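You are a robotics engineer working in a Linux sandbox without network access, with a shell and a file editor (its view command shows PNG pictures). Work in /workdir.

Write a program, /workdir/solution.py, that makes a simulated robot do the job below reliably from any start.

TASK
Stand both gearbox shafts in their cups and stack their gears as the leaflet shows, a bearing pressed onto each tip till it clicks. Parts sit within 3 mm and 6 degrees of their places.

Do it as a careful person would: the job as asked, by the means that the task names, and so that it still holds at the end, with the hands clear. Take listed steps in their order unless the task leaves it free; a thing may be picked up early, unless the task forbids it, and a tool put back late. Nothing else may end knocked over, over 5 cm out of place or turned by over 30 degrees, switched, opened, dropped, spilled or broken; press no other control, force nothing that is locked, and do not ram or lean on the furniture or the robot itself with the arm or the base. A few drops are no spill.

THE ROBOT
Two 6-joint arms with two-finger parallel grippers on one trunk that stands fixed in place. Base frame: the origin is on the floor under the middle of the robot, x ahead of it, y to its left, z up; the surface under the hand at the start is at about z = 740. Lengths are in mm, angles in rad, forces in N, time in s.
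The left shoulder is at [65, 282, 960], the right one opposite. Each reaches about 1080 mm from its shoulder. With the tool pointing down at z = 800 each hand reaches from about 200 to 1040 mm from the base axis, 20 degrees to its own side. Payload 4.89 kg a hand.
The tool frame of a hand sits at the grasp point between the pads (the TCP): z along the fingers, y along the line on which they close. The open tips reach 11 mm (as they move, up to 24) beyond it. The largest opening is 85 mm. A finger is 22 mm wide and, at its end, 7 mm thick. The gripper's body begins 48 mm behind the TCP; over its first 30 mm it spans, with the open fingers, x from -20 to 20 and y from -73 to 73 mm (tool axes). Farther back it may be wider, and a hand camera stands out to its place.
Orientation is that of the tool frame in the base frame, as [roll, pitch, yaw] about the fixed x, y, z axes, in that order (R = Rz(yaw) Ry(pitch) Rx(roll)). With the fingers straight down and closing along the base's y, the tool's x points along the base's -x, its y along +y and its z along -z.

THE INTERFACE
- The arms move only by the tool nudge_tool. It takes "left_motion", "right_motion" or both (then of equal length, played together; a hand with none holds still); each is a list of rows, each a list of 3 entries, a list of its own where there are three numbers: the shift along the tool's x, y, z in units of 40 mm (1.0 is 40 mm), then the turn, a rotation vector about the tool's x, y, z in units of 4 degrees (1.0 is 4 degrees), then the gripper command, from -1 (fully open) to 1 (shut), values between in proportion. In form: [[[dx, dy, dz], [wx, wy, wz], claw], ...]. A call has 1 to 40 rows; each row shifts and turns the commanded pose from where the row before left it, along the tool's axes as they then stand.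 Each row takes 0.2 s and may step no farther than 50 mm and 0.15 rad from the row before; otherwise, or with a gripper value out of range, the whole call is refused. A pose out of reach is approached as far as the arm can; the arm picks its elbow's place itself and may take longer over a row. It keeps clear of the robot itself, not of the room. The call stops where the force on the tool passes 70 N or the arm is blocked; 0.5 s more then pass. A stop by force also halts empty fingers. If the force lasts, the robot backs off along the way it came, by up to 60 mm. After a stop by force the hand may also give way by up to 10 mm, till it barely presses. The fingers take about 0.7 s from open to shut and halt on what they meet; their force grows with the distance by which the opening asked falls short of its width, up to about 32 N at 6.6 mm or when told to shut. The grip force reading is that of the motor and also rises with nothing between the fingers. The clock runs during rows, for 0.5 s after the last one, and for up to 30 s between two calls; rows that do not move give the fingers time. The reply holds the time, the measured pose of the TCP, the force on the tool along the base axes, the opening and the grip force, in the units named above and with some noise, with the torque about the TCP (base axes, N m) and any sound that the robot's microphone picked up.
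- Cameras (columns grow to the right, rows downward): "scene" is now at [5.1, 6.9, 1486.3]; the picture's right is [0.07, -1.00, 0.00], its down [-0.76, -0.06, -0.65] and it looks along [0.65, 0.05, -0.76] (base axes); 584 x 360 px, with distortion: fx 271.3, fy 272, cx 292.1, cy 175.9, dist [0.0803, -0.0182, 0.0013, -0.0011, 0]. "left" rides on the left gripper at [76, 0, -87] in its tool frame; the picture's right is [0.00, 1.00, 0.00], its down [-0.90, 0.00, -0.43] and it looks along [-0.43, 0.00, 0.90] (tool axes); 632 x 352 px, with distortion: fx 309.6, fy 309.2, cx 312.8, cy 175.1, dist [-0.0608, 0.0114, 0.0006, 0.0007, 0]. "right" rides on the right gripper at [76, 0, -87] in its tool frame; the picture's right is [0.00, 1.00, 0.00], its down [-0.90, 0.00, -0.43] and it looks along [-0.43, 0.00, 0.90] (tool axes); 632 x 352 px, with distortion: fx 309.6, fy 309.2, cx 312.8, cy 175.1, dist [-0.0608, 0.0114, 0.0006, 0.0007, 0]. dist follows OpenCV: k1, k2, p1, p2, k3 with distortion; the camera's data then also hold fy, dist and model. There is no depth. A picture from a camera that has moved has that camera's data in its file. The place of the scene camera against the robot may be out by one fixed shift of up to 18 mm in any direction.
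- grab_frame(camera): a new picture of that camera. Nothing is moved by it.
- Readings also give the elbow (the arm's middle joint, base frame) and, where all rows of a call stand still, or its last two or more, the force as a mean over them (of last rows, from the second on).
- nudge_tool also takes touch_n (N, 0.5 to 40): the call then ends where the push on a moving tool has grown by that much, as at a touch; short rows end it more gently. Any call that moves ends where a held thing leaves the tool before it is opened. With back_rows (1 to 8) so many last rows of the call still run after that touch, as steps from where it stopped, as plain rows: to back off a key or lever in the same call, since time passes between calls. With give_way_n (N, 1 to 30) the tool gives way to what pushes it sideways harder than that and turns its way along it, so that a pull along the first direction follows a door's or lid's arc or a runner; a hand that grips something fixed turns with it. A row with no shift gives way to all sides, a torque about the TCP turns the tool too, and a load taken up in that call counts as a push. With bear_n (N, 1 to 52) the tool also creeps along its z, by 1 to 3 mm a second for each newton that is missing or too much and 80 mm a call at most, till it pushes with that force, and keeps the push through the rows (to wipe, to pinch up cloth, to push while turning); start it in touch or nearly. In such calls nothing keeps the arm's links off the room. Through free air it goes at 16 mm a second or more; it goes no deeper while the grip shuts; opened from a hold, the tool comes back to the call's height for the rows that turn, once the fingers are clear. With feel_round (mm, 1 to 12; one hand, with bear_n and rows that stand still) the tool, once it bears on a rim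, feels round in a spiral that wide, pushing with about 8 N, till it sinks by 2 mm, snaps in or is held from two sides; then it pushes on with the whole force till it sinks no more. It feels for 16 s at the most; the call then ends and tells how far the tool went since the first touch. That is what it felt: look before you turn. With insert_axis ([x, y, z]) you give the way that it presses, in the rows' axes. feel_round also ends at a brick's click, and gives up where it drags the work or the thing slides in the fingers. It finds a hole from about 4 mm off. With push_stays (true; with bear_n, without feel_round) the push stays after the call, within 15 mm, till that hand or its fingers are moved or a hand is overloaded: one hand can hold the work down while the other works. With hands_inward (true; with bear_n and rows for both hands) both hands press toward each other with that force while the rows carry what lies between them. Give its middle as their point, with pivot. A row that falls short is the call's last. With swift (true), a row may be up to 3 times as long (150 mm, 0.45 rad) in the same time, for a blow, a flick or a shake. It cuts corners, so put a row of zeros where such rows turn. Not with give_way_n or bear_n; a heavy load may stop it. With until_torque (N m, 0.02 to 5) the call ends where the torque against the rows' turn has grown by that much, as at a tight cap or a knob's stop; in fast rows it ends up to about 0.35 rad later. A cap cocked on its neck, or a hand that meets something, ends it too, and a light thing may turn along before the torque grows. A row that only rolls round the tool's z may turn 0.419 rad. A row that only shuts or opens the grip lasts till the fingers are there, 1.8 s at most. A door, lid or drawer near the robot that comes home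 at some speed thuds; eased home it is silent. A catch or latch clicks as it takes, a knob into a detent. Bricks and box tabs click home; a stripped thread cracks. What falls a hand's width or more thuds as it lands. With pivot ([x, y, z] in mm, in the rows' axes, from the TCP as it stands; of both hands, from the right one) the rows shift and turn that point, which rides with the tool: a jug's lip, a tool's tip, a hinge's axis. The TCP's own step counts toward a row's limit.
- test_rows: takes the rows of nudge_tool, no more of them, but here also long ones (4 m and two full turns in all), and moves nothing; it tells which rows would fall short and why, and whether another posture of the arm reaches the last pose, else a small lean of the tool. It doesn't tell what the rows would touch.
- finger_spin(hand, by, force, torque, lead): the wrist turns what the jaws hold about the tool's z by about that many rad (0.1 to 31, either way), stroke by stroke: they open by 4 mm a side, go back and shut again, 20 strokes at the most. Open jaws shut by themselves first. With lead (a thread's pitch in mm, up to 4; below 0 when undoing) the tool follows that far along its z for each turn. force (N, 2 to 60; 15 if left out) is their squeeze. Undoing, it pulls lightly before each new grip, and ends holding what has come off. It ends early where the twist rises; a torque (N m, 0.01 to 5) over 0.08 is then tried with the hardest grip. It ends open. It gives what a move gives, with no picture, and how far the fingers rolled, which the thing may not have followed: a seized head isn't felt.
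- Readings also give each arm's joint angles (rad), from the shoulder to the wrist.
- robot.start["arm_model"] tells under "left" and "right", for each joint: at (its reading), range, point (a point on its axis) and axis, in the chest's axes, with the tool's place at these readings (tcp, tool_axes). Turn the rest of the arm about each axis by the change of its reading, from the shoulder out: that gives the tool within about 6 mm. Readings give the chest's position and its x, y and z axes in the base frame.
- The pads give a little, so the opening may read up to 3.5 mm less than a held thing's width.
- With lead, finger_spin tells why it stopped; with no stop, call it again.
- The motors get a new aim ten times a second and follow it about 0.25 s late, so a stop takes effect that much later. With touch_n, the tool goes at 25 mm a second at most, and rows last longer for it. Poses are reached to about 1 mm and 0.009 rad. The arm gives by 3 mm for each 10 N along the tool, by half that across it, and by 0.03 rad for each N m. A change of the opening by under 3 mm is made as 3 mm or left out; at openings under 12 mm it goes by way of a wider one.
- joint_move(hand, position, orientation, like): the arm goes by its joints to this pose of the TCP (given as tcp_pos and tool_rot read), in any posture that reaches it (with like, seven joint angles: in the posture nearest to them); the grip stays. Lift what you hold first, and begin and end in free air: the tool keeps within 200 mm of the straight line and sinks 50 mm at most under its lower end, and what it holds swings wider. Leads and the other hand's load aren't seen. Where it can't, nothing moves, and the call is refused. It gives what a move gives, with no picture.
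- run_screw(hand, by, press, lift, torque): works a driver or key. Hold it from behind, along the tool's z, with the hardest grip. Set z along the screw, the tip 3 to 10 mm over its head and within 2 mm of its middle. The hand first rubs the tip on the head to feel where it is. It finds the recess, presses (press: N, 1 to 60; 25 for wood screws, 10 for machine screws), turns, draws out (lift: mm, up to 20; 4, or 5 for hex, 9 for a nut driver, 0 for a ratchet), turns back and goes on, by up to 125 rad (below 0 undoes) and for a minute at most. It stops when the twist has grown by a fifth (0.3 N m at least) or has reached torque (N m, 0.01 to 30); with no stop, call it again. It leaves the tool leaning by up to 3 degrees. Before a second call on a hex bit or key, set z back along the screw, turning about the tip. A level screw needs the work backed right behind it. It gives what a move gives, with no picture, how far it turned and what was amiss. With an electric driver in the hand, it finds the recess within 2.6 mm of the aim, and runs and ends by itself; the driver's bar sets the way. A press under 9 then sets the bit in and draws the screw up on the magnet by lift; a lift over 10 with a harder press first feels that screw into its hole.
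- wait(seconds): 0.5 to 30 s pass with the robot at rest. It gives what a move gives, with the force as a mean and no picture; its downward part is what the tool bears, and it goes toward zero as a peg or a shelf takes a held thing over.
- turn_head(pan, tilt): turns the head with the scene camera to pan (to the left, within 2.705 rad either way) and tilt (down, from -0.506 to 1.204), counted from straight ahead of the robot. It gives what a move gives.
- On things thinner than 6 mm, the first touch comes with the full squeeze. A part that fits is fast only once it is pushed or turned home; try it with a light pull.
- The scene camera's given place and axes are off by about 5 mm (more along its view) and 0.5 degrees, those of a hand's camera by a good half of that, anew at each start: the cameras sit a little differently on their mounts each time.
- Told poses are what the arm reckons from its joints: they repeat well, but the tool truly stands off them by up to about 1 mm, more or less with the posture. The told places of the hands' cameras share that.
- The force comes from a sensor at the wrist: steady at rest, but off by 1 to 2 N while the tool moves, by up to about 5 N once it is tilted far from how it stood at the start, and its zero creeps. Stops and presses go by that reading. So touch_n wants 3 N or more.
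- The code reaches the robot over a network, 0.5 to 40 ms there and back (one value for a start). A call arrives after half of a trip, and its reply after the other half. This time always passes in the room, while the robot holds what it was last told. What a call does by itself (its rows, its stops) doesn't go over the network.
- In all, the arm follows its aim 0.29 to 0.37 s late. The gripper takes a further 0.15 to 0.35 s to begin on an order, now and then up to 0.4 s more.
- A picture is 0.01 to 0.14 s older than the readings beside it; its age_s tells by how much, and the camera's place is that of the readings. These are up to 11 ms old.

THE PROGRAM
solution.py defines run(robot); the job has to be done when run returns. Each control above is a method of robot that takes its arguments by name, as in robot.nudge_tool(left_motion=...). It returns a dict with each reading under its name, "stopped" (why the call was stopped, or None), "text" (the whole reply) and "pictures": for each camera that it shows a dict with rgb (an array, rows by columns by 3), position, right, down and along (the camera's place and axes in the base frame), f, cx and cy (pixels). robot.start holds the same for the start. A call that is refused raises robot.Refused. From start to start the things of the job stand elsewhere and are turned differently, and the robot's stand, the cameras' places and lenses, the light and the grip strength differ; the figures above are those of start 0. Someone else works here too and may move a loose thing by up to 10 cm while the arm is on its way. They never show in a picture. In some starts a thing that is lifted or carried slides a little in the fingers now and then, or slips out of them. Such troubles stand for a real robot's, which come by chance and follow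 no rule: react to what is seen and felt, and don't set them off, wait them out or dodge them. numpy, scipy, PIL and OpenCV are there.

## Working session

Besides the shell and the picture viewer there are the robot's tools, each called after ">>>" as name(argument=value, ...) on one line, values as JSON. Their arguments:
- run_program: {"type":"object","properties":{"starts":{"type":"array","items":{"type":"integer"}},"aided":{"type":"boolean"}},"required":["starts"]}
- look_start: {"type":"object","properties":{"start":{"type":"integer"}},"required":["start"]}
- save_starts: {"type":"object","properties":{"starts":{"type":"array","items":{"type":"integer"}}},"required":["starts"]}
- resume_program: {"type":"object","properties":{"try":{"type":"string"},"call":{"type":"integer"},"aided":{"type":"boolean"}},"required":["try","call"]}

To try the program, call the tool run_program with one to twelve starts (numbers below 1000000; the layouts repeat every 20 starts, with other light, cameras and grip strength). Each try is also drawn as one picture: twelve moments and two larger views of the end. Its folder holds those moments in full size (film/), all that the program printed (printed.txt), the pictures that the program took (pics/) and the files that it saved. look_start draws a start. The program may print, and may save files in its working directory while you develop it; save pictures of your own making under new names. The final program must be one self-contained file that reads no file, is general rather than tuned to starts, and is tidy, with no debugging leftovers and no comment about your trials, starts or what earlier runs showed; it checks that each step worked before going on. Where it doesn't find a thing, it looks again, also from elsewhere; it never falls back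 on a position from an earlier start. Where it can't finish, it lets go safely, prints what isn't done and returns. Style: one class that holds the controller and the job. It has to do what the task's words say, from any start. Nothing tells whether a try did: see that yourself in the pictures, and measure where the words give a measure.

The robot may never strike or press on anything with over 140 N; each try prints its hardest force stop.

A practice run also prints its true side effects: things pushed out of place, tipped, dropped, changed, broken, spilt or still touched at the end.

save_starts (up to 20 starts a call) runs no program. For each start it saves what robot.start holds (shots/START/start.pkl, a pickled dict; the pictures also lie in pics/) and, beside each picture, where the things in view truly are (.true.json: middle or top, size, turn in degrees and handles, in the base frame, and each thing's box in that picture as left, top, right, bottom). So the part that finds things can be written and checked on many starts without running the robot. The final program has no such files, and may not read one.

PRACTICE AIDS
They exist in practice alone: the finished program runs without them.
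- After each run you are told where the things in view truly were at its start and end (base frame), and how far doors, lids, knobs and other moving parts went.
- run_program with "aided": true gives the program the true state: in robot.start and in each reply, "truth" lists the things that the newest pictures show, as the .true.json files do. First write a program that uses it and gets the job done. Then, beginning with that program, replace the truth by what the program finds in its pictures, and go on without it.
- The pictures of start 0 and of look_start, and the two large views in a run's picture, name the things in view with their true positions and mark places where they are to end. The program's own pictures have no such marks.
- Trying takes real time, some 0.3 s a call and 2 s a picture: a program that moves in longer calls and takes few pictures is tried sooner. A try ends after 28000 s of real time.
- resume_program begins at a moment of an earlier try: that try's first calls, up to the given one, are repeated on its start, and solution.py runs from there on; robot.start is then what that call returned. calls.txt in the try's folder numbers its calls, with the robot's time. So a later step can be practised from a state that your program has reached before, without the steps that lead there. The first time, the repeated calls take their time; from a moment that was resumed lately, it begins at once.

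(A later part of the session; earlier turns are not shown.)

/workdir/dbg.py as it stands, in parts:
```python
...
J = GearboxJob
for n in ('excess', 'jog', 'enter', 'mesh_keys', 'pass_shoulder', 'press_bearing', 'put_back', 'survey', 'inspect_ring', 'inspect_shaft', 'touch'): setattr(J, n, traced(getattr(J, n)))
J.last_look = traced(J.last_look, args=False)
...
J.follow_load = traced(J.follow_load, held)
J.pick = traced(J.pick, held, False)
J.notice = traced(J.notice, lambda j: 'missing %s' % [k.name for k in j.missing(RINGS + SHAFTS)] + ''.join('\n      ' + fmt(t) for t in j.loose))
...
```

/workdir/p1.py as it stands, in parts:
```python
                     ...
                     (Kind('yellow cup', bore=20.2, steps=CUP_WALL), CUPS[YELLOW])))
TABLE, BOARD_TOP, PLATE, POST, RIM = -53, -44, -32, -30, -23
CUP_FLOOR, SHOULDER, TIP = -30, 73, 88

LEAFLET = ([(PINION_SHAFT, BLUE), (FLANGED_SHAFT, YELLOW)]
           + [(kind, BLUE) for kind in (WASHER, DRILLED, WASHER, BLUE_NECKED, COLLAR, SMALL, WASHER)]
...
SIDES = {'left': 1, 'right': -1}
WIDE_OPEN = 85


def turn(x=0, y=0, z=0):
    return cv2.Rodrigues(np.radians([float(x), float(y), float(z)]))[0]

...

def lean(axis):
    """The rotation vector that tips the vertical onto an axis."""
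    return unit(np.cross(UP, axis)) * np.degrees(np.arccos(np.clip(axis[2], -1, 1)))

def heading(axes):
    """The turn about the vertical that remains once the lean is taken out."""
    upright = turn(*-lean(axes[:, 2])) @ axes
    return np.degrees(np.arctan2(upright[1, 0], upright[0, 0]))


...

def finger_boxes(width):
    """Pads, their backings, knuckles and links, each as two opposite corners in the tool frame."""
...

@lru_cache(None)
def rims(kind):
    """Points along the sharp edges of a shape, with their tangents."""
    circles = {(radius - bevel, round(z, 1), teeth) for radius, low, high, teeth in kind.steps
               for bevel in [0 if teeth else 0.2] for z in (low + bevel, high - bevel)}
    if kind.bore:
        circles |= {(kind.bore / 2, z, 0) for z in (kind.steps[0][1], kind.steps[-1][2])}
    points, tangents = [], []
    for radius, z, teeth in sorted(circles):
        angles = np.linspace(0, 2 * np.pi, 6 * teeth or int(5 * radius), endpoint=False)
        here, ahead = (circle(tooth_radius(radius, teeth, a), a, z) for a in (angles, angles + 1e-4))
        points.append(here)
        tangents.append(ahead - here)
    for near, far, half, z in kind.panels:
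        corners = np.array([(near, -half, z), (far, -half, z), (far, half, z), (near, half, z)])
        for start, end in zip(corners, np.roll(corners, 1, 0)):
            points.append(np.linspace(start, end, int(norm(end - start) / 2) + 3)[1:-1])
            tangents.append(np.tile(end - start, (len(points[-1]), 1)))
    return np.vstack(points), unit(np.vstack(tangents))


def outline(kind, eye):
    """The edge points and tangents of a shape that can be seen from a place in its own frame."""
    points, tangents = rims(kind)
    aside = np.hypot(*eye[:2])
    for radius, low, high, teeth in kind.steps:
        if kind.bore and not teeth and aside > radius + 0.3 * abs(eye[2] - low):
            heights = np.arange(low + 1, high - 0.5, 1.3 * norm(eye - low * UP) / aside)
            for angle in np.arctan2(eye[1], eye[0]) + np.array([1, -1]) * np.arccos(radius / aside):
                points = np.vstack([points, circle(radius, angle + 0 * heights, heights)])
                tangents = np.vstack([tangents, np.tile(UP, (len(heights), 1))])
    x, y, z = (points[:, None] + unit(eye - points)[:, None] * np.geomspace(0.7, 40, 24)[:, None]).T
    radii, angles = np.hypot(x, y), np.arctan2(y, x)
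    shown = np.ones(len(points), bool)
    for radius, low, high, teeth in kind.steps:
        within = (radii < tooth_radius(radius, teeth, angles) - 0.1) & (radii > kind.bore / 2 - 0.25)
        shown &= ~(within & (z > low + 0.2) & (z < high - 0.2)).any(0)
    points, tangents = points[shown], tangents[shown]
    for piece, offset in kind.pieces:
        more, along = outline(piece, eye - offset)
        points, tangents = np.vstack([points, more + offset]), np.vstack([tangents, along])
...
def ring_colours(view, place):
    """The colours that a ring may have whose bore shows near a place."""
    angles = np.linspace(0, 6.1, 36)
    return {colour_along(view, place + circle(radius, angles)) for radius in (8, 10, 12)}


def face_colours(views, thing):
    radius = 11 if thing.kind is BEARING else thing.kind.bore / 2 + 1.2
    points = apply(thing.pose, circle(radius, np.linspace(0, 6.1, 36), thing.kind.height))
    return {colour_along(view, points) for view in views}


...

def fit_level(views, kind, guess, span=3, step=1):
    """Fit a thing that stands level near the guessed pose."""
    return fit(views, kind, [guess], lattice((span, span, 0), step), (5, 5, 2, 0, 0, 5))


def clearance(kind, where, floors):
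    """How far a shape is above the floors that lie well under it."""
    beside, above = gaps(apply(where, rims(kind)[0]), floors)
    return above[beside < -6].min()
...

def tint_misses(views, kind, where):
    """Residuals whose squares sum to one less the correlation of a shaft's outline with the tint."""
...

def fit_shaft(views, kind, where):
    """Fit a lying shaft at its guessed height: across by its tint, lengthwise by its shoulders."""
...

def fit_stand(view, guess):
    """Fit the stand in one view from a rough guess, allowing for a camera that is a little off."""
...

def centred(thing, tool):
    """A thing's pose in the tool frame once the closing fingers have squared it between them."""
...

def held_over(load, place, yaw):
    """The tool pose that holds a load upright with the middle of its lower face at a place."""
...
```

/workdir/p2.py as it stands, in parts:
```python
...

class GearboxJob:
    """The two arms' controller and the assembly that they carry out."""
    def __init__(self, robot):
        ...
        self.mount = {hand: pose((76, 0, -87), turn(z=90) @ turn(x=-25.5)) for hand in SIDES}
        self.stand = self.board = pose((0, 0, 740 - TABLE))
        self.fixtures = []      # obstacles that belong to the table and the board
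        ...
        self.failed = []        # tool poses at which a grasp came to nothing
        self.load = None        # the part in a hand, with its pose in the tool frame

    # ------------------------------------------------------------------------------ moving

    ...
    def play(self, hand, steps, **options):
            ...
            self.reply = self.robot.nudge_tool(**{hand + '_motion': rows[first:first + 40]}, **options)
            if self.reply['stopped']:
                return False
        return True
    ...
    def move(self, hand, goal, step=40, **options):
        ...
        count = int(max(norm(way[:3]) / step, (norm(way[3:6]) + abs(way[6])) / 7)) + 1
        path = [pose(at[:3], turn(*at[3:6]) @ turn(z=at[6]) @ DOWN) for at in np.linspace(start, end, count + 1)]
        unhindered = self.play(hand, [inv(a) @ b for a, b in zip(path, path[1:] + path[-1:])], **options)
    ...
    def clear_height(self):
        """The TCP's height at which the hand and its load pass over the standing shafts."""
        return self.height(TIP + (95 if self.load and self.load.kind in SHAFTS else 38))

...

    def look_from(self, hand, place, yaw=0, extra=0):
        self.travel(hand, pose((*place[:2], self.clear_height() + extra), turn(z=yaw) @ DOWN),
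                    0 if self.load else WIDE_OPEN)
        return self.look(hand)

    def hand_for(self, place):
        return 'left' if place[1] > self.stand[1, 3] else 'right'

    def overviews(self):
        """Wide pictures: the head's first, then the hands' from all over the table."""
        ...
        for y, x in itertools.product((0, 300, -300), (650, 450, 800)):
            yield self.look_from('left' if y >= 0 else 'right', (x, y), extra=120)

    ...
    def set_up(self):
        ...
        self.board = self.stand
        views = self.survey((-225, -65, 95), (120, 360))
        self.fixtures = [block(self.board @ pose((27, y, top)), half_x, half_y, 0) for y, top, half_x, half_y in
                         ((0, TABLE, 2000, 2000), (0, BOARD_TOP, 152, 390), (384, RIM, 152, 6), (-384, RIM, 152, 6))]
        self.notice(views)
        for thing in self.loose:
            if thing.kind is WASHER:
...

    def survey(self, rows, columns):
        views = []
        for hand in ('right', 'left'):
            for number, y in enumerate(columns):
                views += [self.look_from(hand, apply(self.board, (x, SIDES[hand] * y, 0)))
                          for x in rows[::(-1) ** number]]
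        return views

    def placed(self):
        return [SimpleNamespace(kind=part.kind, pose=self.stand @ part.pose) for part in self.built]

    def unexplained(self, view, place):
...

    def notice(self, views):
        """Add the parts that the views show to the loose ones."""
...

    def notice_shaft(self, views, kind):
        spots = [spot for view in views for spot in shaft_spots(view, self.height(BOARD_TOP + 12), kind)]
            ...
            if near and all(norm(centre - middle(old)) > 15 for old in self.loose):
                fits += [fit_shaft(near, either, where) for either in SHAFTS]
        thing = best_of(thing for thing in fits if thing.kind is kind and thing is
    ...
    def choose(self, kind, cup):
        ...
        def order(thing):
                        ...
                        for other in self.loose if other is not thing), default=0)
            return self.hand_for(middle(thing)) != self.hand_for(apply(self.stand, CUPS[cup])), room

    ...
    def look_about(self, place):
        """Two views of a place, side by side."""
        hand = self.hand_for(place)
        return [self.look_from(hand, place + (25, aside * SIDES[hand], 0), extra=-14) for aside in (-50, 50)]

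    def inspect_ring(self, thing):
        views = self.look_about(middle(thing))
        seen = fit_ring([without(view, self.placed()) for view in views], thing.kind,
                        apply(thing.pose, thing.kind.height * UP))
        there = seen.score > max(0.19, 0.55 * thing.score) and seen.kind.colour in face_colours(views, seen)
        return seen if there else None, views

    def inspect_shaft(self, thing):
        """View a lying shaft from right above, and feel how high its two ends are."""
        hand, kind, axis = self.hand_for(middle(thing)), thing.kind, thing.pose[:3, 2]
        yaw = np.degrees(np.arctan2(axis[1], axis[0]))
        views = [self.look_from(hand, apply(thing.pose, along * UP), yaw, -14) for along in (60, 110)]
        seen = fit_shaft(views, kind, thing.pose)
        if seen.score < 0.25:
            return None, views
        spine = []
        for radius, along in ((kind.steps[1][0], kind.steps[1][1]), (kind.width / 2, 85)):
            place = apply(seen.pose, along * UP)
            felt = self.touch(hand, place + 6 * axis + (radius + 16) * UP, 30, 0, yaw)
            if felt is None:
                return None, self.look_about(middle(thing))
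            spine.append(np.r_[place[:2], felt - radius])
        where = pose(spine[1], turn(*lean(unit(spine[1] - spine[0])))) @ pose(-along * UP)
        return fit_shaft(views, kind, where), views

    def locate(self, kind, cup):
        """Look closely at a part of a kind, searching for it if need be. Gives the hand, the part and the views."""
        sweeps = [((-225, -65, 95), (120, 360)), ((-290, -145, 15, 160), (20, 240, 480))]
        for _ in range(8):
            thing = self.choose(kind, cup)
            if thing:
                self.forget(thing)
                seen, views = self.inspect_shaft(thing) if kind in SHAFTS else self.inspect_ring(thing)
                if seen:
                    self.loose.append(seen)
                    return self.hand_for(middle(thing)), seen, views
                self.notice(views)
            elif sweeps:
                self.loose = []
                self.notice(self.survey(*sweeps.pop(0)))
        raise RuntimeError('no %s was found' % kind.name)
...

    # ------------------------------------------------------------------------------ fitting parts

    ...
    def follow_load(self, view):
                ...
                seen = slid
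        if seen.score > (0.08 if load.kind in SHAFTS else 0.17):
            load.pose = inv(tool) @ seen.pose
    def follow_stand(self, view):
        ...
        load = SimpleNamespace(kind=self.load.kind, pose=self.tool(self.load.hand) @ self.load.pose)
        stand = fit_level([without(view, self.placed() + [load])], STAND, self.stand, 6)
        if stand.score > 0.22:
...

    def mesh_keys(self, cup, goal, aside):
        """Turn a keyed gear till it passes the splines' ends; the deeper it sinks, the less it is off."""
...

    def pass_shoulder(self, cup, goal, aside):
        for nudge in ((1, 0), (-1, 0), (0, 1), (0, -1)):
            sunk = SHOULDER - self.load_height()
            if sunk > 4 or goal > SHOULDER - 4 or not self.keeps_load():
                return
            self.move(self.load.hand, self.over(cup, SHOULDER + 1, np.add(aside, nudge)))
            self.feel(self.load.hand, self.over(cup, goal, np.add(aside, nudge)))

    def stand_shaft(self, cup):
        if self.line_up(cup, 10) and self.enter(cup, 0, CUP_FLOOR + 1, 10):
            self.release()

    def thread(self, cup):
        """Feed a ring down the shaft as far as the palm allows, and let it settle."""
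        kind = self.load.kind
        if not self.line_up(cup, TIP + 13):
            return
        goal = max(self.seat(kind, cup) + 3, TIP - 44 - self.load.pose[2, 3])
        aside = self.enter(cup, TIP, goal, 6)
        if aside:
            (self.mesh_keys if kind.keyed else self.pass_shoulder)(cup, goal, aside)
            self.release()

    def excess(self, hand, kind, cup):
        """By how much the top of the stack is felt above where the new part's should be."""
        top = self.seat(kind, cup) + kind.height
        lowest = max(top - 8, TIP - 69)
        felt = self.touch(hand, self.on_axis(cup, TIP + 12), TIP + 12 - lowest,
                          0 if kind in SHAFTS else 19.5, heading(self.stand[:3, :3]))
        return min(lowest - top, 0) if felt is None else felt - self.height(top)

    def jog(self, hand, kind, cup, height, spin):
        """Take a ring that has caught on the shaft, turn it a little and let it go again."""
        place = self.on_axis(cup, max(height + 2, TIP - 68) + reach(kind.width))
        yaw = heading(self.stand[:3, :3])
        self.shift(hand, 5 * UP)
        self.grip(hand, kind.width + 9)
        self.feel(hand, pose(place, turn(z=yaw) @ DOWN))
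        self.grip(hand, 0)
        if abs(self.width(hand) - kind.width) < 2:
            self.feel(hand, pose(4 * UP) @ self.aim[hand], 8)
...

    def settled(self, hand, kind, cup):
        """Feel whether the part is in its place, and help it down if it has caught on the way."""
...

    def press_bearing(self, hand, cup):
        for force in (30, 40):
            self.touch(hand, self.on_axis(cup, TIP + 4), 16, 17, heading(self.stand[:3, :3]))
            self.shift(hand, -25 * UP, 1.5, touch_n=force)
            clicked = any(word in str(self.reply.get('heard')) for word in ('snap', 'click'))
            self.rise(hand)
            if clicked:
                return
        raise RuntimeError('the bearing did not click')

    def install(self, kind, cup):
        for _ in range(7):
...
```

View /workdir/v/a.png

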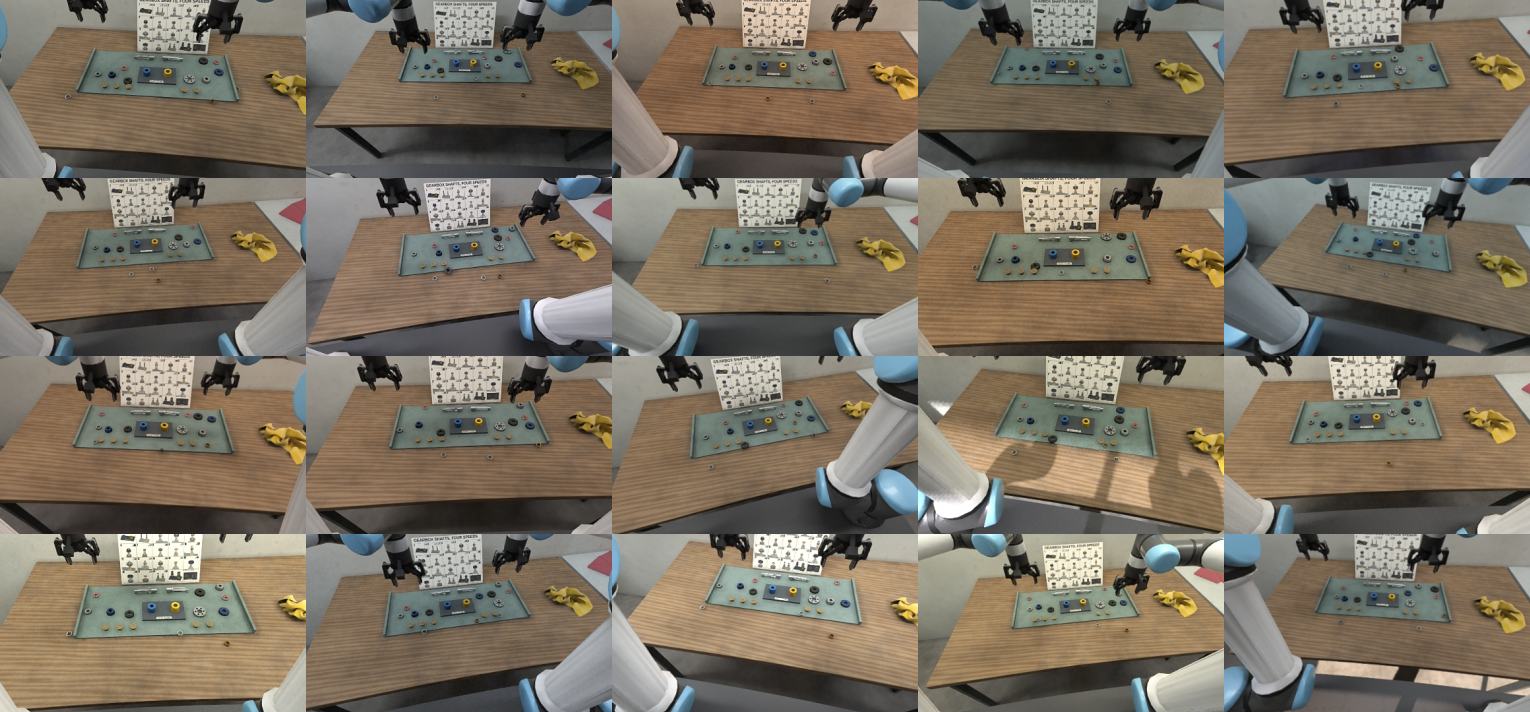

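```bash
cd /workdir && cp p1.py p1_old.py && cp p2.py p2_old.py && python - <<'E'
from ed import F
f=F('p1.py')
f.sub("    return unit(np.cross(UP, axis)) * np.degrees(np.arccos(np.clip(axis[2], -1, 1)))",
"    return turn(z=bearing(axis))[:, 1] * np.degrees(np.arccos(np.clip(axis[2], -1, 1)))".replace('bearing','azimuth'))
f.sub('''def lean(axis):''','''def azimuth(vector):
    return np.degrees(np.arctan2(vector[1], vector[0]))


def lean(axis):''')
f.sub('''    upright = turn(*-lean(axes[:, 2])) @ axes
    return np.degrees(np.arctan2(upright[1, 0], upright[0, 0]))
''','''    return azimuth(turn(*-lean(axes[:, 2])) @ axes[:, 0])


def pointing(yaw, pitch=0):
    """The tool's axes, turned from straight down. A positive pitch points the fingers backward."""
    return turn(z=yaw) @ turn(y=pitch) @ DOWN
''')
f.sub("WIDE_OPEN = 85\n","WIDE_OPEN = 85\nWRIST = -241 * UP       # in the tool frame\nARM_RANGE = 870         # of the wrist, from the axis of the arm's first joint\nSTEEPEST = 56           # the most that the tool may lean while it feeds a part in\n")
f.sub('''def tint_misses(''','''def refit_ring(views, thing):
    """Fit a ring near its known pose. It is taken as level unless it clearly leans."""
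    kind, centre, tipped = thing.kind, pose(middle(thing)), lean(thing.pose[:3, 2] * np.sign(thing.pose[2, 2]))
    level, *guesses = (centre @ pose(axes=turn(*tip)) @ inv(centre) @ thing.pose
                       for tip in (-tipped, *lattice((10, 10, 0), 10)))
    shifts = lattice((4.5, 4.5, 4.5), 1.5)
    flat = fit(views, kind, [level], shifts, (5, 5, 5, 0, 0, 5))
    leaning = fit(views, kind, guesses, shifts, (5, 5, 5, 20, 20, 5))
    return leaning if leaning.score > 1.25 * flat.score else flat


def tint_misses(''')
f.rep('def fit_shaft(','def fit_stand(','''def fit_shaft(views, kind, where, stiffness=1e3):
    """Fit a lying shaft across by its tint and lengthwise by its shoulders. Stiffness holds its height and slope."""
    def moved(by):
        centre, across = apply(where, kind.height / 2 * UP), unit(np.cross(UP, where[:3, 2]))
        return pose(centre + by[:3], turn(*by[3] * across + by[4] * UP)) @ pose(-centre) @ where

    near = [close_up(view, apply(where, kind.height / 2 * UP), 85) for view in views]
    damping = np.diag([1e-4, 1e-4, stiffness, stiffness, 1e-4])
    for _ in range(15):
        misses = tint_misses(near, kind, where)
        slopes = np.stack([2 * (tint_misses(near, kind, moved(by)) - misses) for by in np.eye(5) / 2], 1)
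        where = moved(-np.linalg.solve(slopes.T @ slopes + damping, slopes.T @ misses))
    thing = fit(views, kind, [where], lattice((4,), 1) * where[:3, 2], (0, 0, 3, 0, 0, 0), where[:3, :3])
    thing.score += 0.4 - misses @ misses
    return thing


''')
f.rep('@lru_cache(None)\ndef hand_points','def centred(','''@lru_cache(None)
def hand_points(*widths):
    """Points that fill the hand, with its wrist and its camera, at the given openings."""
    body = np.array([((-20, -45, -78), (20, 45, -48)), ((-42, -45, -190), (42, 45, -76)),
                     ((-60, -60, -300), (60, 60, -190)), ((40, -28, -130), (108, 28, -72))])
    points = []
    for box in np.vstack([body] + [finger_boxes(width) for width in widths]):
        counts = np.ceil(abs(box[1] - box[0]) / ((4, 4, 10) if box[1, 2] > 0 else (11, 11, 30))) + 1
        points += itertools.product(*map(np.linspace, box[0], box[1], counts.astype(int)))
    return np.array(points)


def shaft_grasps(thing):
    """Ways to take a shaft, as (cost, tool pose, opening): aslant to stand it, or from above to lay it better."""
    yaw = azimuth(thing.pose[:3, 2])
    for slide, rise, spare in itertools.product((0, -6, 6, 12), np.arange(0, 5, 0.7), (20, 9)):
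        cost, point = abs(slide) / 3 + rise + (spare < 20), apply(thing.pose, (64 + slide) * UP)
        if abs(yaw) < 135:
            yield cost, pose(point, pointing(yaw, 47)) @ pose((3 + rise, 0, -16.5 - rise)), thing.kind.width + spare
        yield cost + 30, pose(point + (18 + rise) * UP, pointing((yaw + 90) % 180 - 90)), thing.kind.width + spare


def ring_grasps(thing):
    """Ways to take a ring. Those at a steep pitch to its axis serve to turn it over."""
    kind, point = thing.kind, apply(thing.pose, thing.kind.steps[0][2] / 2 * UP)
    for spin, pitch in itertools.product(range(0, 360, 15), (0, -15, 15, -30, 30, -45, -90, 90, -120)):
        axes = turn(*lean(thing.pose[:3, 2])) @ pointing(spin, pitch)
        yaw, slant = abs(heading(axes @ DOWN)), norm(lean(-axes[:, 2]))
        if yaw < 125 and slant < 62:
            awkward = yaw / 90 + abs(pitch) / 3 + max(slant - 33, 0) / 2 + 10 * abs(axes[2, 1])
            for slide, depth, spare in itertools.product((0, -2, 2, -4.5, 4.5), (4.2, 3.2, 2.2, 1.2, 0.2), (9, 6)):
                yield (awkward + abs(slide) + 1.5 * (4.2 - depth) + 4 * (spare < 9),
                       pose(point, axes) @ pose((slide, 0, depth - reach(kind.width))), kind.width + spare)


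def plan_grasp(thing, blocks, pivots, failed):
    """The hand and the grasp that best keep clear of the obstacles, avoiding the tool poses that have failed."""
    blocks = blocks[gaps(middle(thing)[None], blocks)[0][0] < 250]
    choices = shaft_grasps(thing) if thing.kind in SHAFTS else ring_grasps(thing)
    best = SimpleNamespace(cost=np.inf)
    for cost, tool, opening in sorted(choices, key=lambda choice: choice[0]):
        stretch, hand = min((norm(apply(tool, WRIST)[:2] - pivots[hand]), hand) for hand in SIDES)
        cost += max(stretch - ARM_RANGE, 0)
        cost += sum(6 for old in failed if norm(old[:3, 3] - tool[:3, 3]) < 12 and abs(old[:3, 1] @ tool[:3, 1]) > 0.9)
        if cost < best.cost:
            beside, above = gaps(apply(tool, hand_points(opening, thing.kind.width)), blocks)
            room = np.maximum(beside, 2 * above).min()
            cost += 5 * max(3.4 - room, 0) + 20 * max(-room, 0)
            if cost < best.cost:
                best = SimpleNamespace(cost=cost, hand=hand, tool=tool, opening=opening, room=room)
    return best


''')
f.rep('def held_over(',None,'''def pitch_of(load):
    """The tool's pitch at which it holds a load upright."""
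    return -lean(DOWN @ load.pose[:3, 2])[1]


def held_over(load, place, yaw):
    """The tool pose that holds a load upright with the middle of its lower face at a place."""
    return pose(place, pointing(yaw, pitch_of(load))) @ pose(-load.pose[:3, 3])


def laid_at(load, place):
    """The tool pose that lays a load down: a ring upright if that can be done, else pointing outward."""
    pitch = pitch_of(load)
    quarter = 90 * np.sign(pitch) * (load.kind in SHAFTS or abs(pitch) > STEEPEST)
    return pose(place, pointing(-quarter * SIDES[load.hand], pitch - quarter)) @ pose(-middle(load))


''')
f.sub('''def face_colours(views, thing):
    radius = 11 if thing.kind is BEARING else thing.kind.bore / 2 + 1.2
    points = apply(thing.pose, circle(radius, np.linspace(0, 6.1, 36), thing.kind.height))
    return {colour_along(view, points) for view in views}
''','''def looks_right(views, thing):
    """Whether the face that a ring turns to a camera has the colour of its kind."""
    kind, angles = thing.kind, np.linspace(0, 6.1, 36)
    radius = 11 if kind is BEARING else kind.bore / 2 + 1.2
    faces = (np.clip(apply(inv(thing.pose), view.camera[:3, 3])[2], 0.5, kind.height - 0.5) for view in views)
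    return any(colour_along(view, apply(thing.pose, circle(radius, angles, z))) == kind.colour
               for view, z in zip(views, faces))
''')
f.sub('''def fit_level(views, kind, guess, span=3, step=1):
    """Fit a thing that stands level near the guessed pose."""
    return fit(views, kind, [guess], lattice((span, span, 0), step), (5, 5, 2, 0, 0, 5))


''','')

g=F('p2.py')
g.sub('''        self.stand = self.board =''','''        self.pivots = {hand: np.array(robot.start['arm_model'][hand]['point'][0][:2]) for hand in SIDES}
        self.stand = self.board =''')
g.sub('''        self.load = None        # the part in a hand, with its pose in the tool frame
''','''        self.load = None        # the part in a hand, with its pose in the tool frame
        self.clicked = False    # whether the part being fitted has been heard to click
''')
g.sub('''            if self.reply['stopped']:
''','''            self.clicked |= any(word in str(self.reply.get('heard')) for word in ('snap', 'click'))
            if self.reply['stopped']:
''')
g.sub("turn(*at[3:6]) @ turn(z=at[6]) @ DOWN)","turn(*at[3:6]) @ pointing(at[6]))")
g.sub('''        return self.height(TIP + (95 if self.load and self.load.kind in SHAFTS else 38))''',
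'''        askew = self.load and max(self.load.pose[2, 2], self.aim[self.load.hand][2, 2]) > -0.93
        return self.height(TIP + (95 if askew else 38))''')
g.rep('    def look_from(','    def overviews(','''    def look_from(self, hand, place, yaw=0, extra=0):
        outward = place[:2] - self.pivots[hand]
        place = self.pivots[hand] + unit(outward) * min(norm(outward), ARM_RANGE)
        self.travel(hand, pose((*place, self.clear_height() + extra), pointing(yaw)), 0 if self.load else WIDE_OPEN)
        return self.look(hand)

''')
g.sub("yield self.look_from('left' if y >= 0 else 'right', (x, y), extra=120)","yield self.look_from(hand_for((x, y)), (x, y), extra=120)")
f.sub('''def finger_boxes(''','''def hand_for(place):
    return 'left' if place[1] >= 0 else 'right'


def finger_boxes(''')
g.rep('''        views = self.survey((-225, -65, 95), (120, 360))
        self.fixtures''','''        for thing in self.loose:''','''        self.fixtures = [block(self.board @ pose(top), half_x, half_y, 0) for top, half_x, half_y in FURNITURE]
        self.survey(*SWEEPS[0])
''')
f.sub('''LEAFLET = (''','''# The table, the board, its two rims and the leaflet behind it: (middle of the top, half length, half width).
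FURNITURE = (((0, 0, TABLE), 2000, 2000), ((27, 0, BOARD_TOP), 152, 390), ((27, 384, RIM), 152, 6),
             ((27, -384, RIM), 152, 6), ((295, 0, 200), 100, 320))

LEAFLET = (''')
f.sub("TABLE, BOARD_TOP, PLATE, POST, RIM = -53, -44, -32, -30, -23","TABLE, BOARD_TOP, PLATE, RIM = -53, -44, -32, -23")
g.sub('''class GearboxJob:''','''# Rows and columns of the places from which the hands search the table, in the board's frame.
SWEEPS = (((-225, -65, 95), (120, 360)), ((-290, -145, 15, 160), (20, 240, 480)))
TILTS = ((0,), (0, 12, 24, 36, 48), (62, 76, 90))
SURE, LIKELY = 0.45, 0.31       # scores of a ring's fit


class GearboxJob:''')
g.rep('    def survey(','    def placed(','''    def survey(self, rows, columns):
        """Take stock of the loose parts afresh."""
        views = []
        for hand in ('right', 'left'):
            for number, y in enumerate(columns):
                views += [self.look_from(hand, apply(self.board, (x, SIDES[hand] * y, 0)))
                          for x in rows[::(-1) ** number]]
        self.loose = []
        self.notice(views, TILTS, LIKELY)

''')
g.rep('    def notice(','    def notice_shaft(','''    def notice(self, views, tilt_sets=TILTS[:2], least=SURE):
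        """Add the parts that the views show to the loose ones, the plainest first."""
        for kind in self.missing(SHAFTS):
            self.notice_shaft(views, kind)
        spots = sorted((spot for view in views for spot in ring_spots(view, self.height(BOARD_TOP + 8))
                        if not self.on_leaflet(spot.place)), key=lambda spot: -spot.strength)
        doubtful = []
        for tilts in tilt_sets:
            tried = []
            for spot in spots:
                if (self.missing(RINGS) and spot.bore == (0 in tilts) and self.unexplained(spot.view, spot.place)
                        and all(norm(spot.place - old) > 6 for old in tried)):
                    tried.append(spot.place)
                    doubtful += self.adopt(self.recognise(views, spot, tilts), SURE if spot.bore else np.inf)
            if any(tilts):
                doubtful = self.adopt(doubtful, (SURE + least) / 2)
        self.adopt(doubtful, least)

    def recognise(self, views, spot, tilts):
        """The rings that may explain a spot."""
        views = [spot.view] + [view for view in nearest_views(views, spot.place) if view is not spot.view][:2]
        colours, blocks = ring_colours(spot.view, spot.place), self.obstacles()
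        fits = [fit_ring(views, kind, spot, blocks, tilts)
                for kind in (self.missing(RINGS) if any(tilts) else RINGS) if kind.colour in colours]
        return [thing for thing in fits if looks_right(views, thing)]

    def adopt(self, fits, least):
        """Add those fits to the loose parts that are good enough and have a place of their own. Gives the rest."""
        rest = []
        for thing in sorted(fits, key=lambda thing: -thing.score):
            if (thing.score > (least if self.missing([thing.kind]) else max(least, SURE))
                    and all(norm(middle(thing) - middle(old)) > 12 for old in self.loose)):
                self.loose.append(thing)
            else:
                rest.append(thing)
        return rest

''')
g.sub("fits += [fit_shaft(near, either, where) for either in SHAFTS]","fits += [fit_shaft(near, either, where, 1e-3) for either in SHAFTS]")
g.sub("return self.hand_for(middle(thing)) != self.hand_for(apply(self.stand, CUPS[cup])), room","return apply(inv(self.stand), middle(thing)) @ CUPS[cup] < 0, room")
g.sub("hand = self.hand_for(place)","hand = hand_for(place)")
g.rep('    def inspect_ring(','    # ------------------------------------------------------------------------------ fitting parts','''    def inspect_ring(self, thing):
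        views = self.look_about(middle(thing))
        seen = refit_ring([without(view, self.placed()) for view in views], thing)
        return seen if seen.score > max(LIKELY, 0.6 * thing.score) and looks_right(views, seen) else None, views

    def inspect_shaft(self, thing):
        """View a lying shaft twice from right above and once from the side."""
        hand, yaw = hand_for(middle(thing)), azimuth(thing.pose[:3, 2])
        yaw -= 180 * np.sign(yaw) * (abs(yaw) > 135)
        views = [self.look_from(hand, middle(thing) + turn(z=yaw) @ aside, yaw, -14)
                 for aside in ((25, 70 * np.sign(yaw), 0), (50, 0, 0), (0, 0, 0))]
        seen = fit_shaft(views, thing.kind, thing.pose, 1e-3)
        return seen if seen.score > 0.25 else None, views

    def locate(self, kind, cup):
        """Look closely at a part of a kind, searching for it if need be."""
        sweeps = list(SWEEPS)
        for _ in range(8):
            thing = self.choose(kind, cup)
            if thing:
                self.forget(thing)
                seen, views = self.inspect_shaft(thing) if kind in SHAFTS else self.inspect_ring(thing)
                if seen:
                    self.loose.append(seen)
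                    return seen
                self.notice(views)
            elif sweeps:
                self.survey(*sweeps.pop(0))
        raise RuntimeError('no %s was found' % kind.name)

    # ------------------------------------------------------------------------------ picking

    def touch(self, hand, start, depth, opening, axes=DOWN):
        """Lower the fingertips from a place. Gives the height at which they meet something, or None."""
        tips = np.array([-11 * np.sign(round(axes[2, 0], 1)), 0, reach(opening)])
        above = pose(start, axes) @ pose(-tips)
        if self.travel(hand, above, opening) and self.feel(hand, pose(-depth * UP) @ above) > 1.2:
            return apply(self.tool(hand), tips)[2]
        return None

    def obstacles(self, apart_from=None):
        things = [thing for thing in self.loose + self.placed() if thing is not apart_from]
        stand = [block(self.stand @ pose(PLATE * UP), 55, 100, 0)]
        stand += [block(self.stand @ pose(at), 0, 0, 19) for at in CUPS]
        return np.array(self.fixtures + stand + [one for thing in things for one in blocks_of(thing)])

    def gauge_shaft(self, thing, grasp):
        """Correct the height and the slope of a lying shaft by touching its splines in two places."""
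        spine = [apply(thing.pose, along * UP) for along in (56, 97)]
        for place in spine:
            felt = self.touch(grasp.hand, place + 24 * UP, 28, 0, grasp.tool[:3, :3])
            if felt is None:
                return
            place[2] = felt - thing.kind.width / 2
        thing.pose = pose(spine[0], turn(*lean(unit(spine[1] - spine[0])))) @ pose(-56 * UP)

    def last_look(self, hand, thing):
        """The part as it lies between the open fingers, or None if it is not there any more."""
        view = without(self.look(hand), self.placed())
        if thing.kind in SHAFTS:
            seen = fit_shaft([view], thing.kind, thing.pose)
        else:
            seen = fit([view], thing.kind, [thing.pose], lattice((3, 3, 0), 0.75), (3, 3, 0, 0, 0, 5))
        return seen if seen.score > 0.2 and norm(middle(seen) - middle(thing)) < 3.5 else None

    def pick(self, thing):
        """Take a part and lift it a little. Tells whether the fingers got hold of it."""
        blocks = self.obstacles(thing)
        if thing.kind in SHAFTS:
            self.gauge_shaft(thing, plan_grasp(thing, blocks, self.pivots, self.failed))
        grasp = plan_grasp(thing, blocks, self.pivots, self.failed)
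        hand, across = grasp.hand, grasp.tool[:3, 1]
        back = unit(UP - across[2] * across)
        above = pose(30 * back) @ grasp.tool
        if grasp.room < 0 and self.travel(hand, pose(120 * UP) @ above, grasp.opening):
            arrived = self.feel(hand, above) < 2
        else:
            arrived = self.travel(hand, above, grasp.opening)
        seen = arrived and self.feel(hand, grasp.tool) < 2.5 and self.last_look(hand, thing)
        if seen:
            aside = (middle(seen) - self.tool(hand)[:3, 3]) @ across
            if abs(aside) > 0.8:
                self.shift(hand, aside * across)
            if thing.kind is WASHER and grasp.room < 2.5:
                self.feel(hand, pose(-4 * back) @ self.aim[hand])
            self.grip(hand, 0)
        if not seen or abs(self.width(hand) - thing.kind.width) > 1.5:
            self.failed.append(grasp.tool)
            self.grip(hand, grasp.opening)
            self.shift(hand, 30 * back, 10)
            return False
        self.forget(thing)
        self.load = SimpleNamespace(kind=thing.kind, hand=hand, pose=centred(seen, self.tool(hand)))
        away = self.way_out(seen)
        if away.any():
            self.feel(hand, pose(away + 0.6 * UP) @ self.aim[hand], 6)
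        self.feel(hand, pose(16 * UP) @ self.aim[hand], 12)
        return True

    def way_out(self, thing):
        """The level shift that takes a part out from under the washers which overhang it."""
        shift = np.zeros(3)
        for other in self.loose:
            away = middle(thing) - middle(other)
            if other.kind is WASHER and away[2] < -3:
                shift[:2] += unit(away[:2]) * max(3 + (thing.kind.width + WASHER.width) / 2 - norm(away[:2]), 0)
        return shift

    def release(self):
        """Open the fingers, whether or not the load is still between them, and draw back."""
        hand, width = self.load.hand, self.load.kind.width
        self.load = None
        self.grip(hand, width + 9)
        self.shift(hand, 12 * UP, 6)

    def lay_down(self):
        """Set the load on the freest spot of the table before the board, ready for a better grip."""
        hand, blocks = self.load.hand, self.obstacles()[1:]
        spots = apply(self.board, [(-220, SIDES[hand] * y, TABLE) for y in range(60, 301, 40)])
        spot = spots[gaps(spots, blocks)[0].min(1).round(-1).argmax()]
        if self.travel(hand, laid_at(self.load, spot + 50 * UP)):
            self.feel(hand, laid_at(self.load, spot - 2 * UP))

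''')
g.sub("stand = fit_level([without(view, self.placed() + [load])], STAND, self.stand, 6)","stand = fit([without(view, self.placed() + [load])], STAND, [self.stand], lattice((6, 6, 0), 1),\n                    (5, 5, 2, 0, 0, 5))")
g.sub("if seen.score > (0.08 if load.kind in SHAFTS else 0.17):","if seen.score > (0.08 if load.kind in SHAFTS else 0.2):")
g.rep('    def mesh_keys(','    def settled(','''    def pass_shoulder(self, cup, goal, aside):
        """Turn and shift a ring that rests on the ends of the splines till it starts down them."""
        spins = [(0, 0, 20), (0, 0, -20)] if self.load.kind.keyed else []
        for *nudge, spin in spins + [(1, 0, 0), (-1, 0, 0), (0, 1, 0), (0, -1, 0)]:
            if self.load_height() < max(goal + 2, SHOULDER - 4) or not self.keeps_load():
                return
            self.shift(self.load.hand, (SHOULDER + 1 - self.load_height()) * UP, 4)
            self.move(self.load.hand, self.over(cup, SHOULDER + 1, np.add(aside, nudge), spin))
            self.feel(self.load.hand, self.over(cup, goal, np.add(aside, nudge), spin))

    def deliver(self, cup):
        """Lower a shaft into its cup, or feed a ring down as far as the palm allows. Tells whether it went in."""
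        kind = self.load.kind
        if abs(pitch_of(self.load)) > STEEPEST or not self.line_up(cup, 10 if kind in SHAFTS else TIP + 13):
            return False
        if kind in SHAFTS:
            return bool(self.enter(cup, 0, CUP_FLOOR + 1, 10))
        goal = max(self.seat(kind, cup) + 3, TIP - 44 - self.load.pose[2, 3])
        aside = self.enter(cup, TIP, goal, 6)
        if aside:
            self.pass_shoulder(cup, goal, aside)
        return bool(aside)

    def excess(self, hand, kind, cup):
        """By how much the top of the stack is felt above where the new part's should be."""
        top = self.seat(kind, cup) + kind.height
        opening = 0 if kind in SHAFTS else 40 if kind is LARGE_DRILLED else 19.5
        palm_in_the_way = top < TIP - 64
        felt = self.touch(hand, self.on_axis(cup, TIP + 12), TIP + 17 - top, opening,
                          pointing(heading(self.stand[:3, :3]), -30 * palm_in_the_way))
        return -5 if felt is None else felt - self.height(top)

    def jog(self, hand, kind, cup, height, spin):
        """Take a ring that has caught on the shaft, turn it a little and let it go again."""
        place = self.on_axis(cup, max(height + min(kind.height - 5, 2), TIP - 68) + reach(kind.width))
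        yaw = heading(self.stand[:3, :3])
        self.travel(hand, pose(place + 25 * UP, pointing(yaw)), kind.width + 9)
        self.feel(hand, pose(place, pointing(yaw)))
        self.grip(hand, 0)
        if abs(self.width(hand) - kind.width) < 2:
            self.feel(hand, pose(4 * UP) @ self.aim[hand], 8)
            self.move(hand, pose(self.aim[hand][:3, 3], pointing(yaw + spin)))
        self.grip(hand, kind.width + 9)

''')
g.rep('    def press_bearing(','def run(robot)','''    def press_bearing(self, hand, cup):
        for force in (30, 40):
            self.touch(hand, self.on_axis(cup, TIP + 4), 16, 17, pointing(heading(self.stand[:3, :3])))
            self.shift(hand, -25 * UP, 1.5, touch_n=force)
            self.rise(hand)
            if self.clicked:
                return
        raise RuntimeError('the bearing did not click')

    def install(self, kind, cup):
        self.clicked = False
        for _ in range(10):
            if not self.pick(self.locate(kind, cup)):
                continue
            hand = self.load.hand
            if not self.deliver(cup) and self.keeps_load():
                self.lay_down()
            self.release()
            left_at = self.tool(hand)[:3, 3]
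            if norm((left_at - self.on_axis(cup, 0))[:2]) < 25 and self.settled(hand, kind, cup):
                if kind is BEARING:
                    self.press_bearing(hand, cup)
                self.built.append(SimpleNamespace(kind=kind, cup=cup, pose=pose(CUPS[cup] + self.seat(kind, cup) * UP)))
                return
            self.notice(self.look_about(left_at))
        raise RuntimeError('the %s could not be put in place' % kind.name)

    def run(self):
        try:
            self.set_up()
            for kind, cup in LEAFLET:
                self.install(kind, cup)
            print('Both shafts are built and both bearings have clicked.')
        except (RuntimeError, self.robot.Refused) as trouble:
            print('Stopped: %s.' % trouble)
            print('Not done: %s.' % ', '.join(kind.name for kind, _ in LEAFLET[len(self.built):]))
            if self.load:
                self.lay_down()
                self.release()
        for hand in SIDES:
            self.park(hand)


''')
f.sub("""    return {colour_along(view, place + circle(radius, angles)) for radius in (8, 10, 12)}""","""    return {colour_along(view, place + circle(radius, angles)) for radius in (3, 8, 10, 12)}""")
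f.sub('''"""The colours that a ring may have whose bore shows near a place."""''','''"""The colours that a ring may have which shows near a place."""''')
f.sub('''    """How far a shape is above the floors that lie well under it."""
    beside, above = gaps(apply(where, rims(kind)[0]), floors)''','''    """How far a ring is above the floors that lie well under it."""
    beside, above = gaps(apply(where, np.vstack([rims(kind)[0][::3], kind.height / 2 * UP])), floors)''')
d=F('dbg.py')
d.sub("'mesh_keys', ","").sub("'put_back', ","'lay_down', 'deliver', ")
d.sub("J.pick =","J.gauge_shaft = traced(J.gauge_shaft)\nJ.pick =")
E
sh mk.sh
cat > tn.py <<'E'
# replay of notice on recorded surveys
from dd import *
import sys
def truth_of(r,calls):
    out=[]
    for c in calls[::-1]:
        for t in load(r)[c][2]['truth']:
            if kind_of(t) and all(norm(np.subtract(t['centre'],o['centre']))>3 or o['name']!=t['name'] for o in out): out.append(t)
    return out
mode=sys.argv[1]
runs=sorted(d[5:] for d in glob.glob('runs/01[89]_*') if glob.glob(d+'/state*')) if mode=='first' else RUNS
for r in runs[int(sys.argv[2])::2]:
    n=min(int(re.findall(r'state(\d+)',f)[0]) for f in glob.glob(f'runs/{r}/state*.pkl'))
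    calls=[c for c in frames(r) if c<=n][-12:] if mode=='first' else survey_calls(r)[:12]
    vs=[view(r,c) for c in calls]; j=vs[0].job; j.board=job_at(r,0).stand; Tr=truth_of(r,calls)
    j.fixtures=[block(j.board @ pose(top), a,b, 0) for top,a,b in FURNITURE]+([] if mode=='first' else j.fixtures[4:]); j.loose=[]
    if mode!='first': j.built=[SimpleNamespace(kind=k,cup=c,pose=pose(CUPS[c]+CUP_FLOOR*UP)) for k,c in LEAFLET[:2]] if any(abs(t['centre'][2]-822)<2 for t in Tr) else []
    else: j.built=[]
    t0=time.process_time(); j.notice(vs,TILTS,LIKELY); t0=time.process_time()-t0
    s=''; ok=[]
    for th in j.loose:
        t=min((t for t in Tr if kind_of(t) is th.kind),key=lambda t:norm(middle(th)-t['centre']),default=None); e=middle(th)-t['centre'] if t else np.ones(3)*999
        tl=norm(lean(th.pose[:3,2])); dt=abs(tl-t['tilt']) if t else 0
        if t and th.kind.steps[1:]!=NECK: dt=min(dt,abs(180-tl-t['tilt']))
        if th.kind in SHAFTS: s+=' S(%.2f %s %.0f)'%(th.score,e.round(1),tl-t['tilt'] if t else 0)
        elif norm(e)>4.5 or dt>12: s+=' BAD(%s %.2f e%d t%d/%s)'%(th.kind.name,th.score,norm(e),tl,t and t['tilt'])
        else: ok.append(th.score)
    print(r,'%.0fs'%t0,'low',np.sort(ok)[:2],'miss',[k.name for k in j.missing(RINGS+SHAFTS)],s,flush=True)
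E
(python tn.py first 0 > o0.txt 2>&1 & python tn.py first 1 > o1.txt 2>&1; wait); cat o0.txt o1.txt | sed 's/  */ /g'
```

```text
018_start0 89s low [0.31 0.39] miss [] S(0.44 [ 1.6 -0.2 0.2] -1) S(0.41 [ 1.6 -0.2 -2.1] -0) BAD(bearing 0.68 e1730 t0/None) BAD(thrust washer 0.60 e60 t0/0) BAD(bearing 0.45 e1730 t1/None) BAD(large plain gear 0.45 e330 t44/0) BAD(bush 0.38 e326 t49/31)
018_start11 22s low [0.48 0.51] miss [] S(0.39 [ 2. -1.8 -1.3] -2) S(0.44 [ 1.2 0.5 -2.6] -1) BAD(thrust washer 0.72 e60 t0/0) BAD(bearing 0.74 e1730 t0/None) BAD(bearing 0.58 e1730 t0/None)
019_start22 32s low [0.39 0.4 ] miss [] S(0.39 [ 1.4 -1.3 0.2] -1) S(0.47 [ 1.2 0.5 -2. ] -1) BAD(thrust washer 0.69 e59 t0/0) BAD(bearing 0.58 e1730 t0/None) BAD(bearing 0.62 e1730 t0/None)
019_start24 25s low [0.43 0.5 ] miss [] S(0.39 [ 2.3 -0.5 -0.3] -2) S(0.42 [ 2.8 1.4 -3.6] -1) BAD(bearing 0.69 e1730 t0/None) BAD(thrust washer 0.63 e59 t0/0) BAD(bearing 0.60 e1730 t0/None)
019_start26 23s low [0.59 0.63] miss [] S(0.42 [ 2.2 -1.1 -1.1] -2) S(0.52 [ 1. -0.2 -1.3] -0) BAD(thrust washer 0.73 e60 t0/0) BAD(bearing 0.79 e1730 t0/None) BAD(bearing 0.73 e1730 t0/None)
019_start28 109s low [0.43 0.48] miss [] S(0.42 [ 1.9 -0.2 0.2] -1) S(0.49 [ 1.4 0.2 -1.8] -1) BAD(bearing 0.56 e1730 t0/None) BAD(thrust washer 0.73 e60 t0/0) BAD(bearing 0.76 e1730 t0/None) BAD(small gear 1.19 e317 t67/0) BAD(small gear 0.92 e305 t71/0) BAD(small gear 0.88 e334 t71/0) BAD(small gear 0.85 e348 t71/0) BAD(small gear 0.53 e413 t91/0) BAD(drilled gear 0.52 e147 t73/0)
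019_start32 24s low [0.42 0.46] miss [] S(0.40 [ 2. 0.3 -1.2] -1) S(0.48 [ 1.5 1.3 -2.2] -1) BAD(bearing 0.68 e1730 t0/None) BAD(thrust washer 0.72 e59 t0/0) BAD(bearing 0.66 e1730 t0/None)
019_start34 93s low [0.47 0.56] miss [] S(0.41 [ 1.6 -0.7 -0.9] -1) S(0.48 [ 1.4 0.1 -3.3] -1) BAD(thrust washer 0.69 e60 t0/0) BAD(bearing 0.53 e1730 t0/None) BAD(bearing 0.69 e1730 t0/None) BAD(small gear 0.41 e455 t42/0) BAD(drilled gear 0.66 e167 t75/0) BAD(drilled gear 0.51 e540 t56/0) BAD(drilled gear 0.48 e73 t85/0) BAD(drilled gear 0.46 e194 t75/0) BAD(drilled gear 0.46 e166 t75/0)
018_start10 36s low [0.42 0.43] miss [] S(0.44 [ 1.9 -0.3 -0.6] -1) S(0.44 [ 1.7 0.6 -3. ] -1) BAD(thrust washer 0.70 e59 t0/0) BAD(bearing 0.56 e1730 t0/None) BAD(bearing 0.70 e1730 t0/None)
018_start16 24s low [0.38 0.42] miss [] S(0.41 [ 2.7 -1.3 0.1] -1) S(0.40 [ 2.3 0.2 -1.7] -1) BAD(bearing 0.68 e1730 t0/None) BAD(bearing 0.55 e1730 t0/None) BAD(thrust washer 0.59 e60 t0/0)
019_start23 47s low [0.35 0.46] miss [] S(0.44 [ 1.7 -0.6 -0.1] -1) S(0.43 [ 1.5 0.4 -2.1] -0) BAD(bearing 0.52 e1730 t0/None) BAD(thrust washer 0.60 e59 t0/0) BAD(bearing 0.69 e1730 t0/None)
019_start25 30s low [0.4 0.44] miss [] S(0.40 [ 2.7 -1.2 -0.2] -2) S(0.43 [ 1.4 -0.1 -0.7] 0) BAD(thrust washer 0.62 e60 t0/0) BAD(bearing 0.70 e1730 t0/None) BAD(bearing 0.47 e1730 t0/None)
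019_start27 22s low [0.52 0.57] miss [] S(0.41 [ 0.8 -1.7 0.8] -1) S(0.49 [ 1.1 0.1 -2.3] -1) BAD(thrust washer 0.70 e60 t0/0) BAD(bearing 0.67 e1730 t0/None) BAD(bearing 0.79 e1730 t0/None)
019_start29 102s low [0.37 0.41] miss [] S(0.43 [ 2. -0.4 -0.4] -1) S(0.42 [ 1.3 0. -1.9] -1) BAD(bearing 0.54 e557 t0/0) BAD(small gear 1.16 e343 t70/0) BAD(small gear 0.88 e361 t70/0) BAD(small gear 0.54 e116 t81/0) BAD(small gear 0.54 e724 t56/0) BAD(small gear 0.47 e439 t94/0)
019_start33 24s low [0.47 0.48] miss [] S(0.37 [ 2.3 -0.9 -0.1] -1) S(0.47 [ 1.6 0.6 -1.5] 2) BAD(thrust washer 0.66 e59 t0/0) BAD(bearing 0.51 e1730 t0/None) BAD(bearing 0.70 e1730 t0/None) BAD(small gear 0.47 e210 t41/0)
019_start38 52s low [0.36 0.47] miss [] S(0.40 [ 2.2 0.8 -0.7] -1) S(0.43 [ 1.9 1.4 -3.1] -1) BAD(thrust washer 0.65 e58 t0/0) BAD(bearing 0.56 e1730 t0/None) BAD(bearing 0.62 e1730 t0/None) BAD(large plain gear 0.48 e277 t44/0)
```

```bash
cd /workdir && python - <<'E'
from ed import F
f=F('tn.py')
f.sub("        elif norm(e)>4.5 or dt>12: s+=","        elif th.score>0.44 and norm(e)>50 and tl<3 and th.kind in (WASHER,BEARING): pass\n        elif norm(e)>4.5 or dt>12: ims.append(draw((nearest_views(vs,middle(th))+vs)[0],th,60,1.2)); s+=")
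f.sub("mode=sys.argv[1]","mode=sys.argv[1]; ims=[]")
f.sub("for r in runs[int(sys.argv[2])::2]:","for r in sys.argv[3:] or runs[int(sys.argv[2])::2]:")
f.s+="if ims: W('n'+sys.argv[2],grid(ims,10))\n"; f.save()
E
(python tn.py first 0 018_start0 019_start34 > o0.txt 2>&1 & python tn.py first 1 019_start28 019_start33 019_start38 > o1.txt 2>&1; wait); python -c "
from u import *
W('a',np.vstack([cv2.imread('v/n%d.png'%i)[...,::-1] for i in (0,1)]))"
```

```text
(no output)
```

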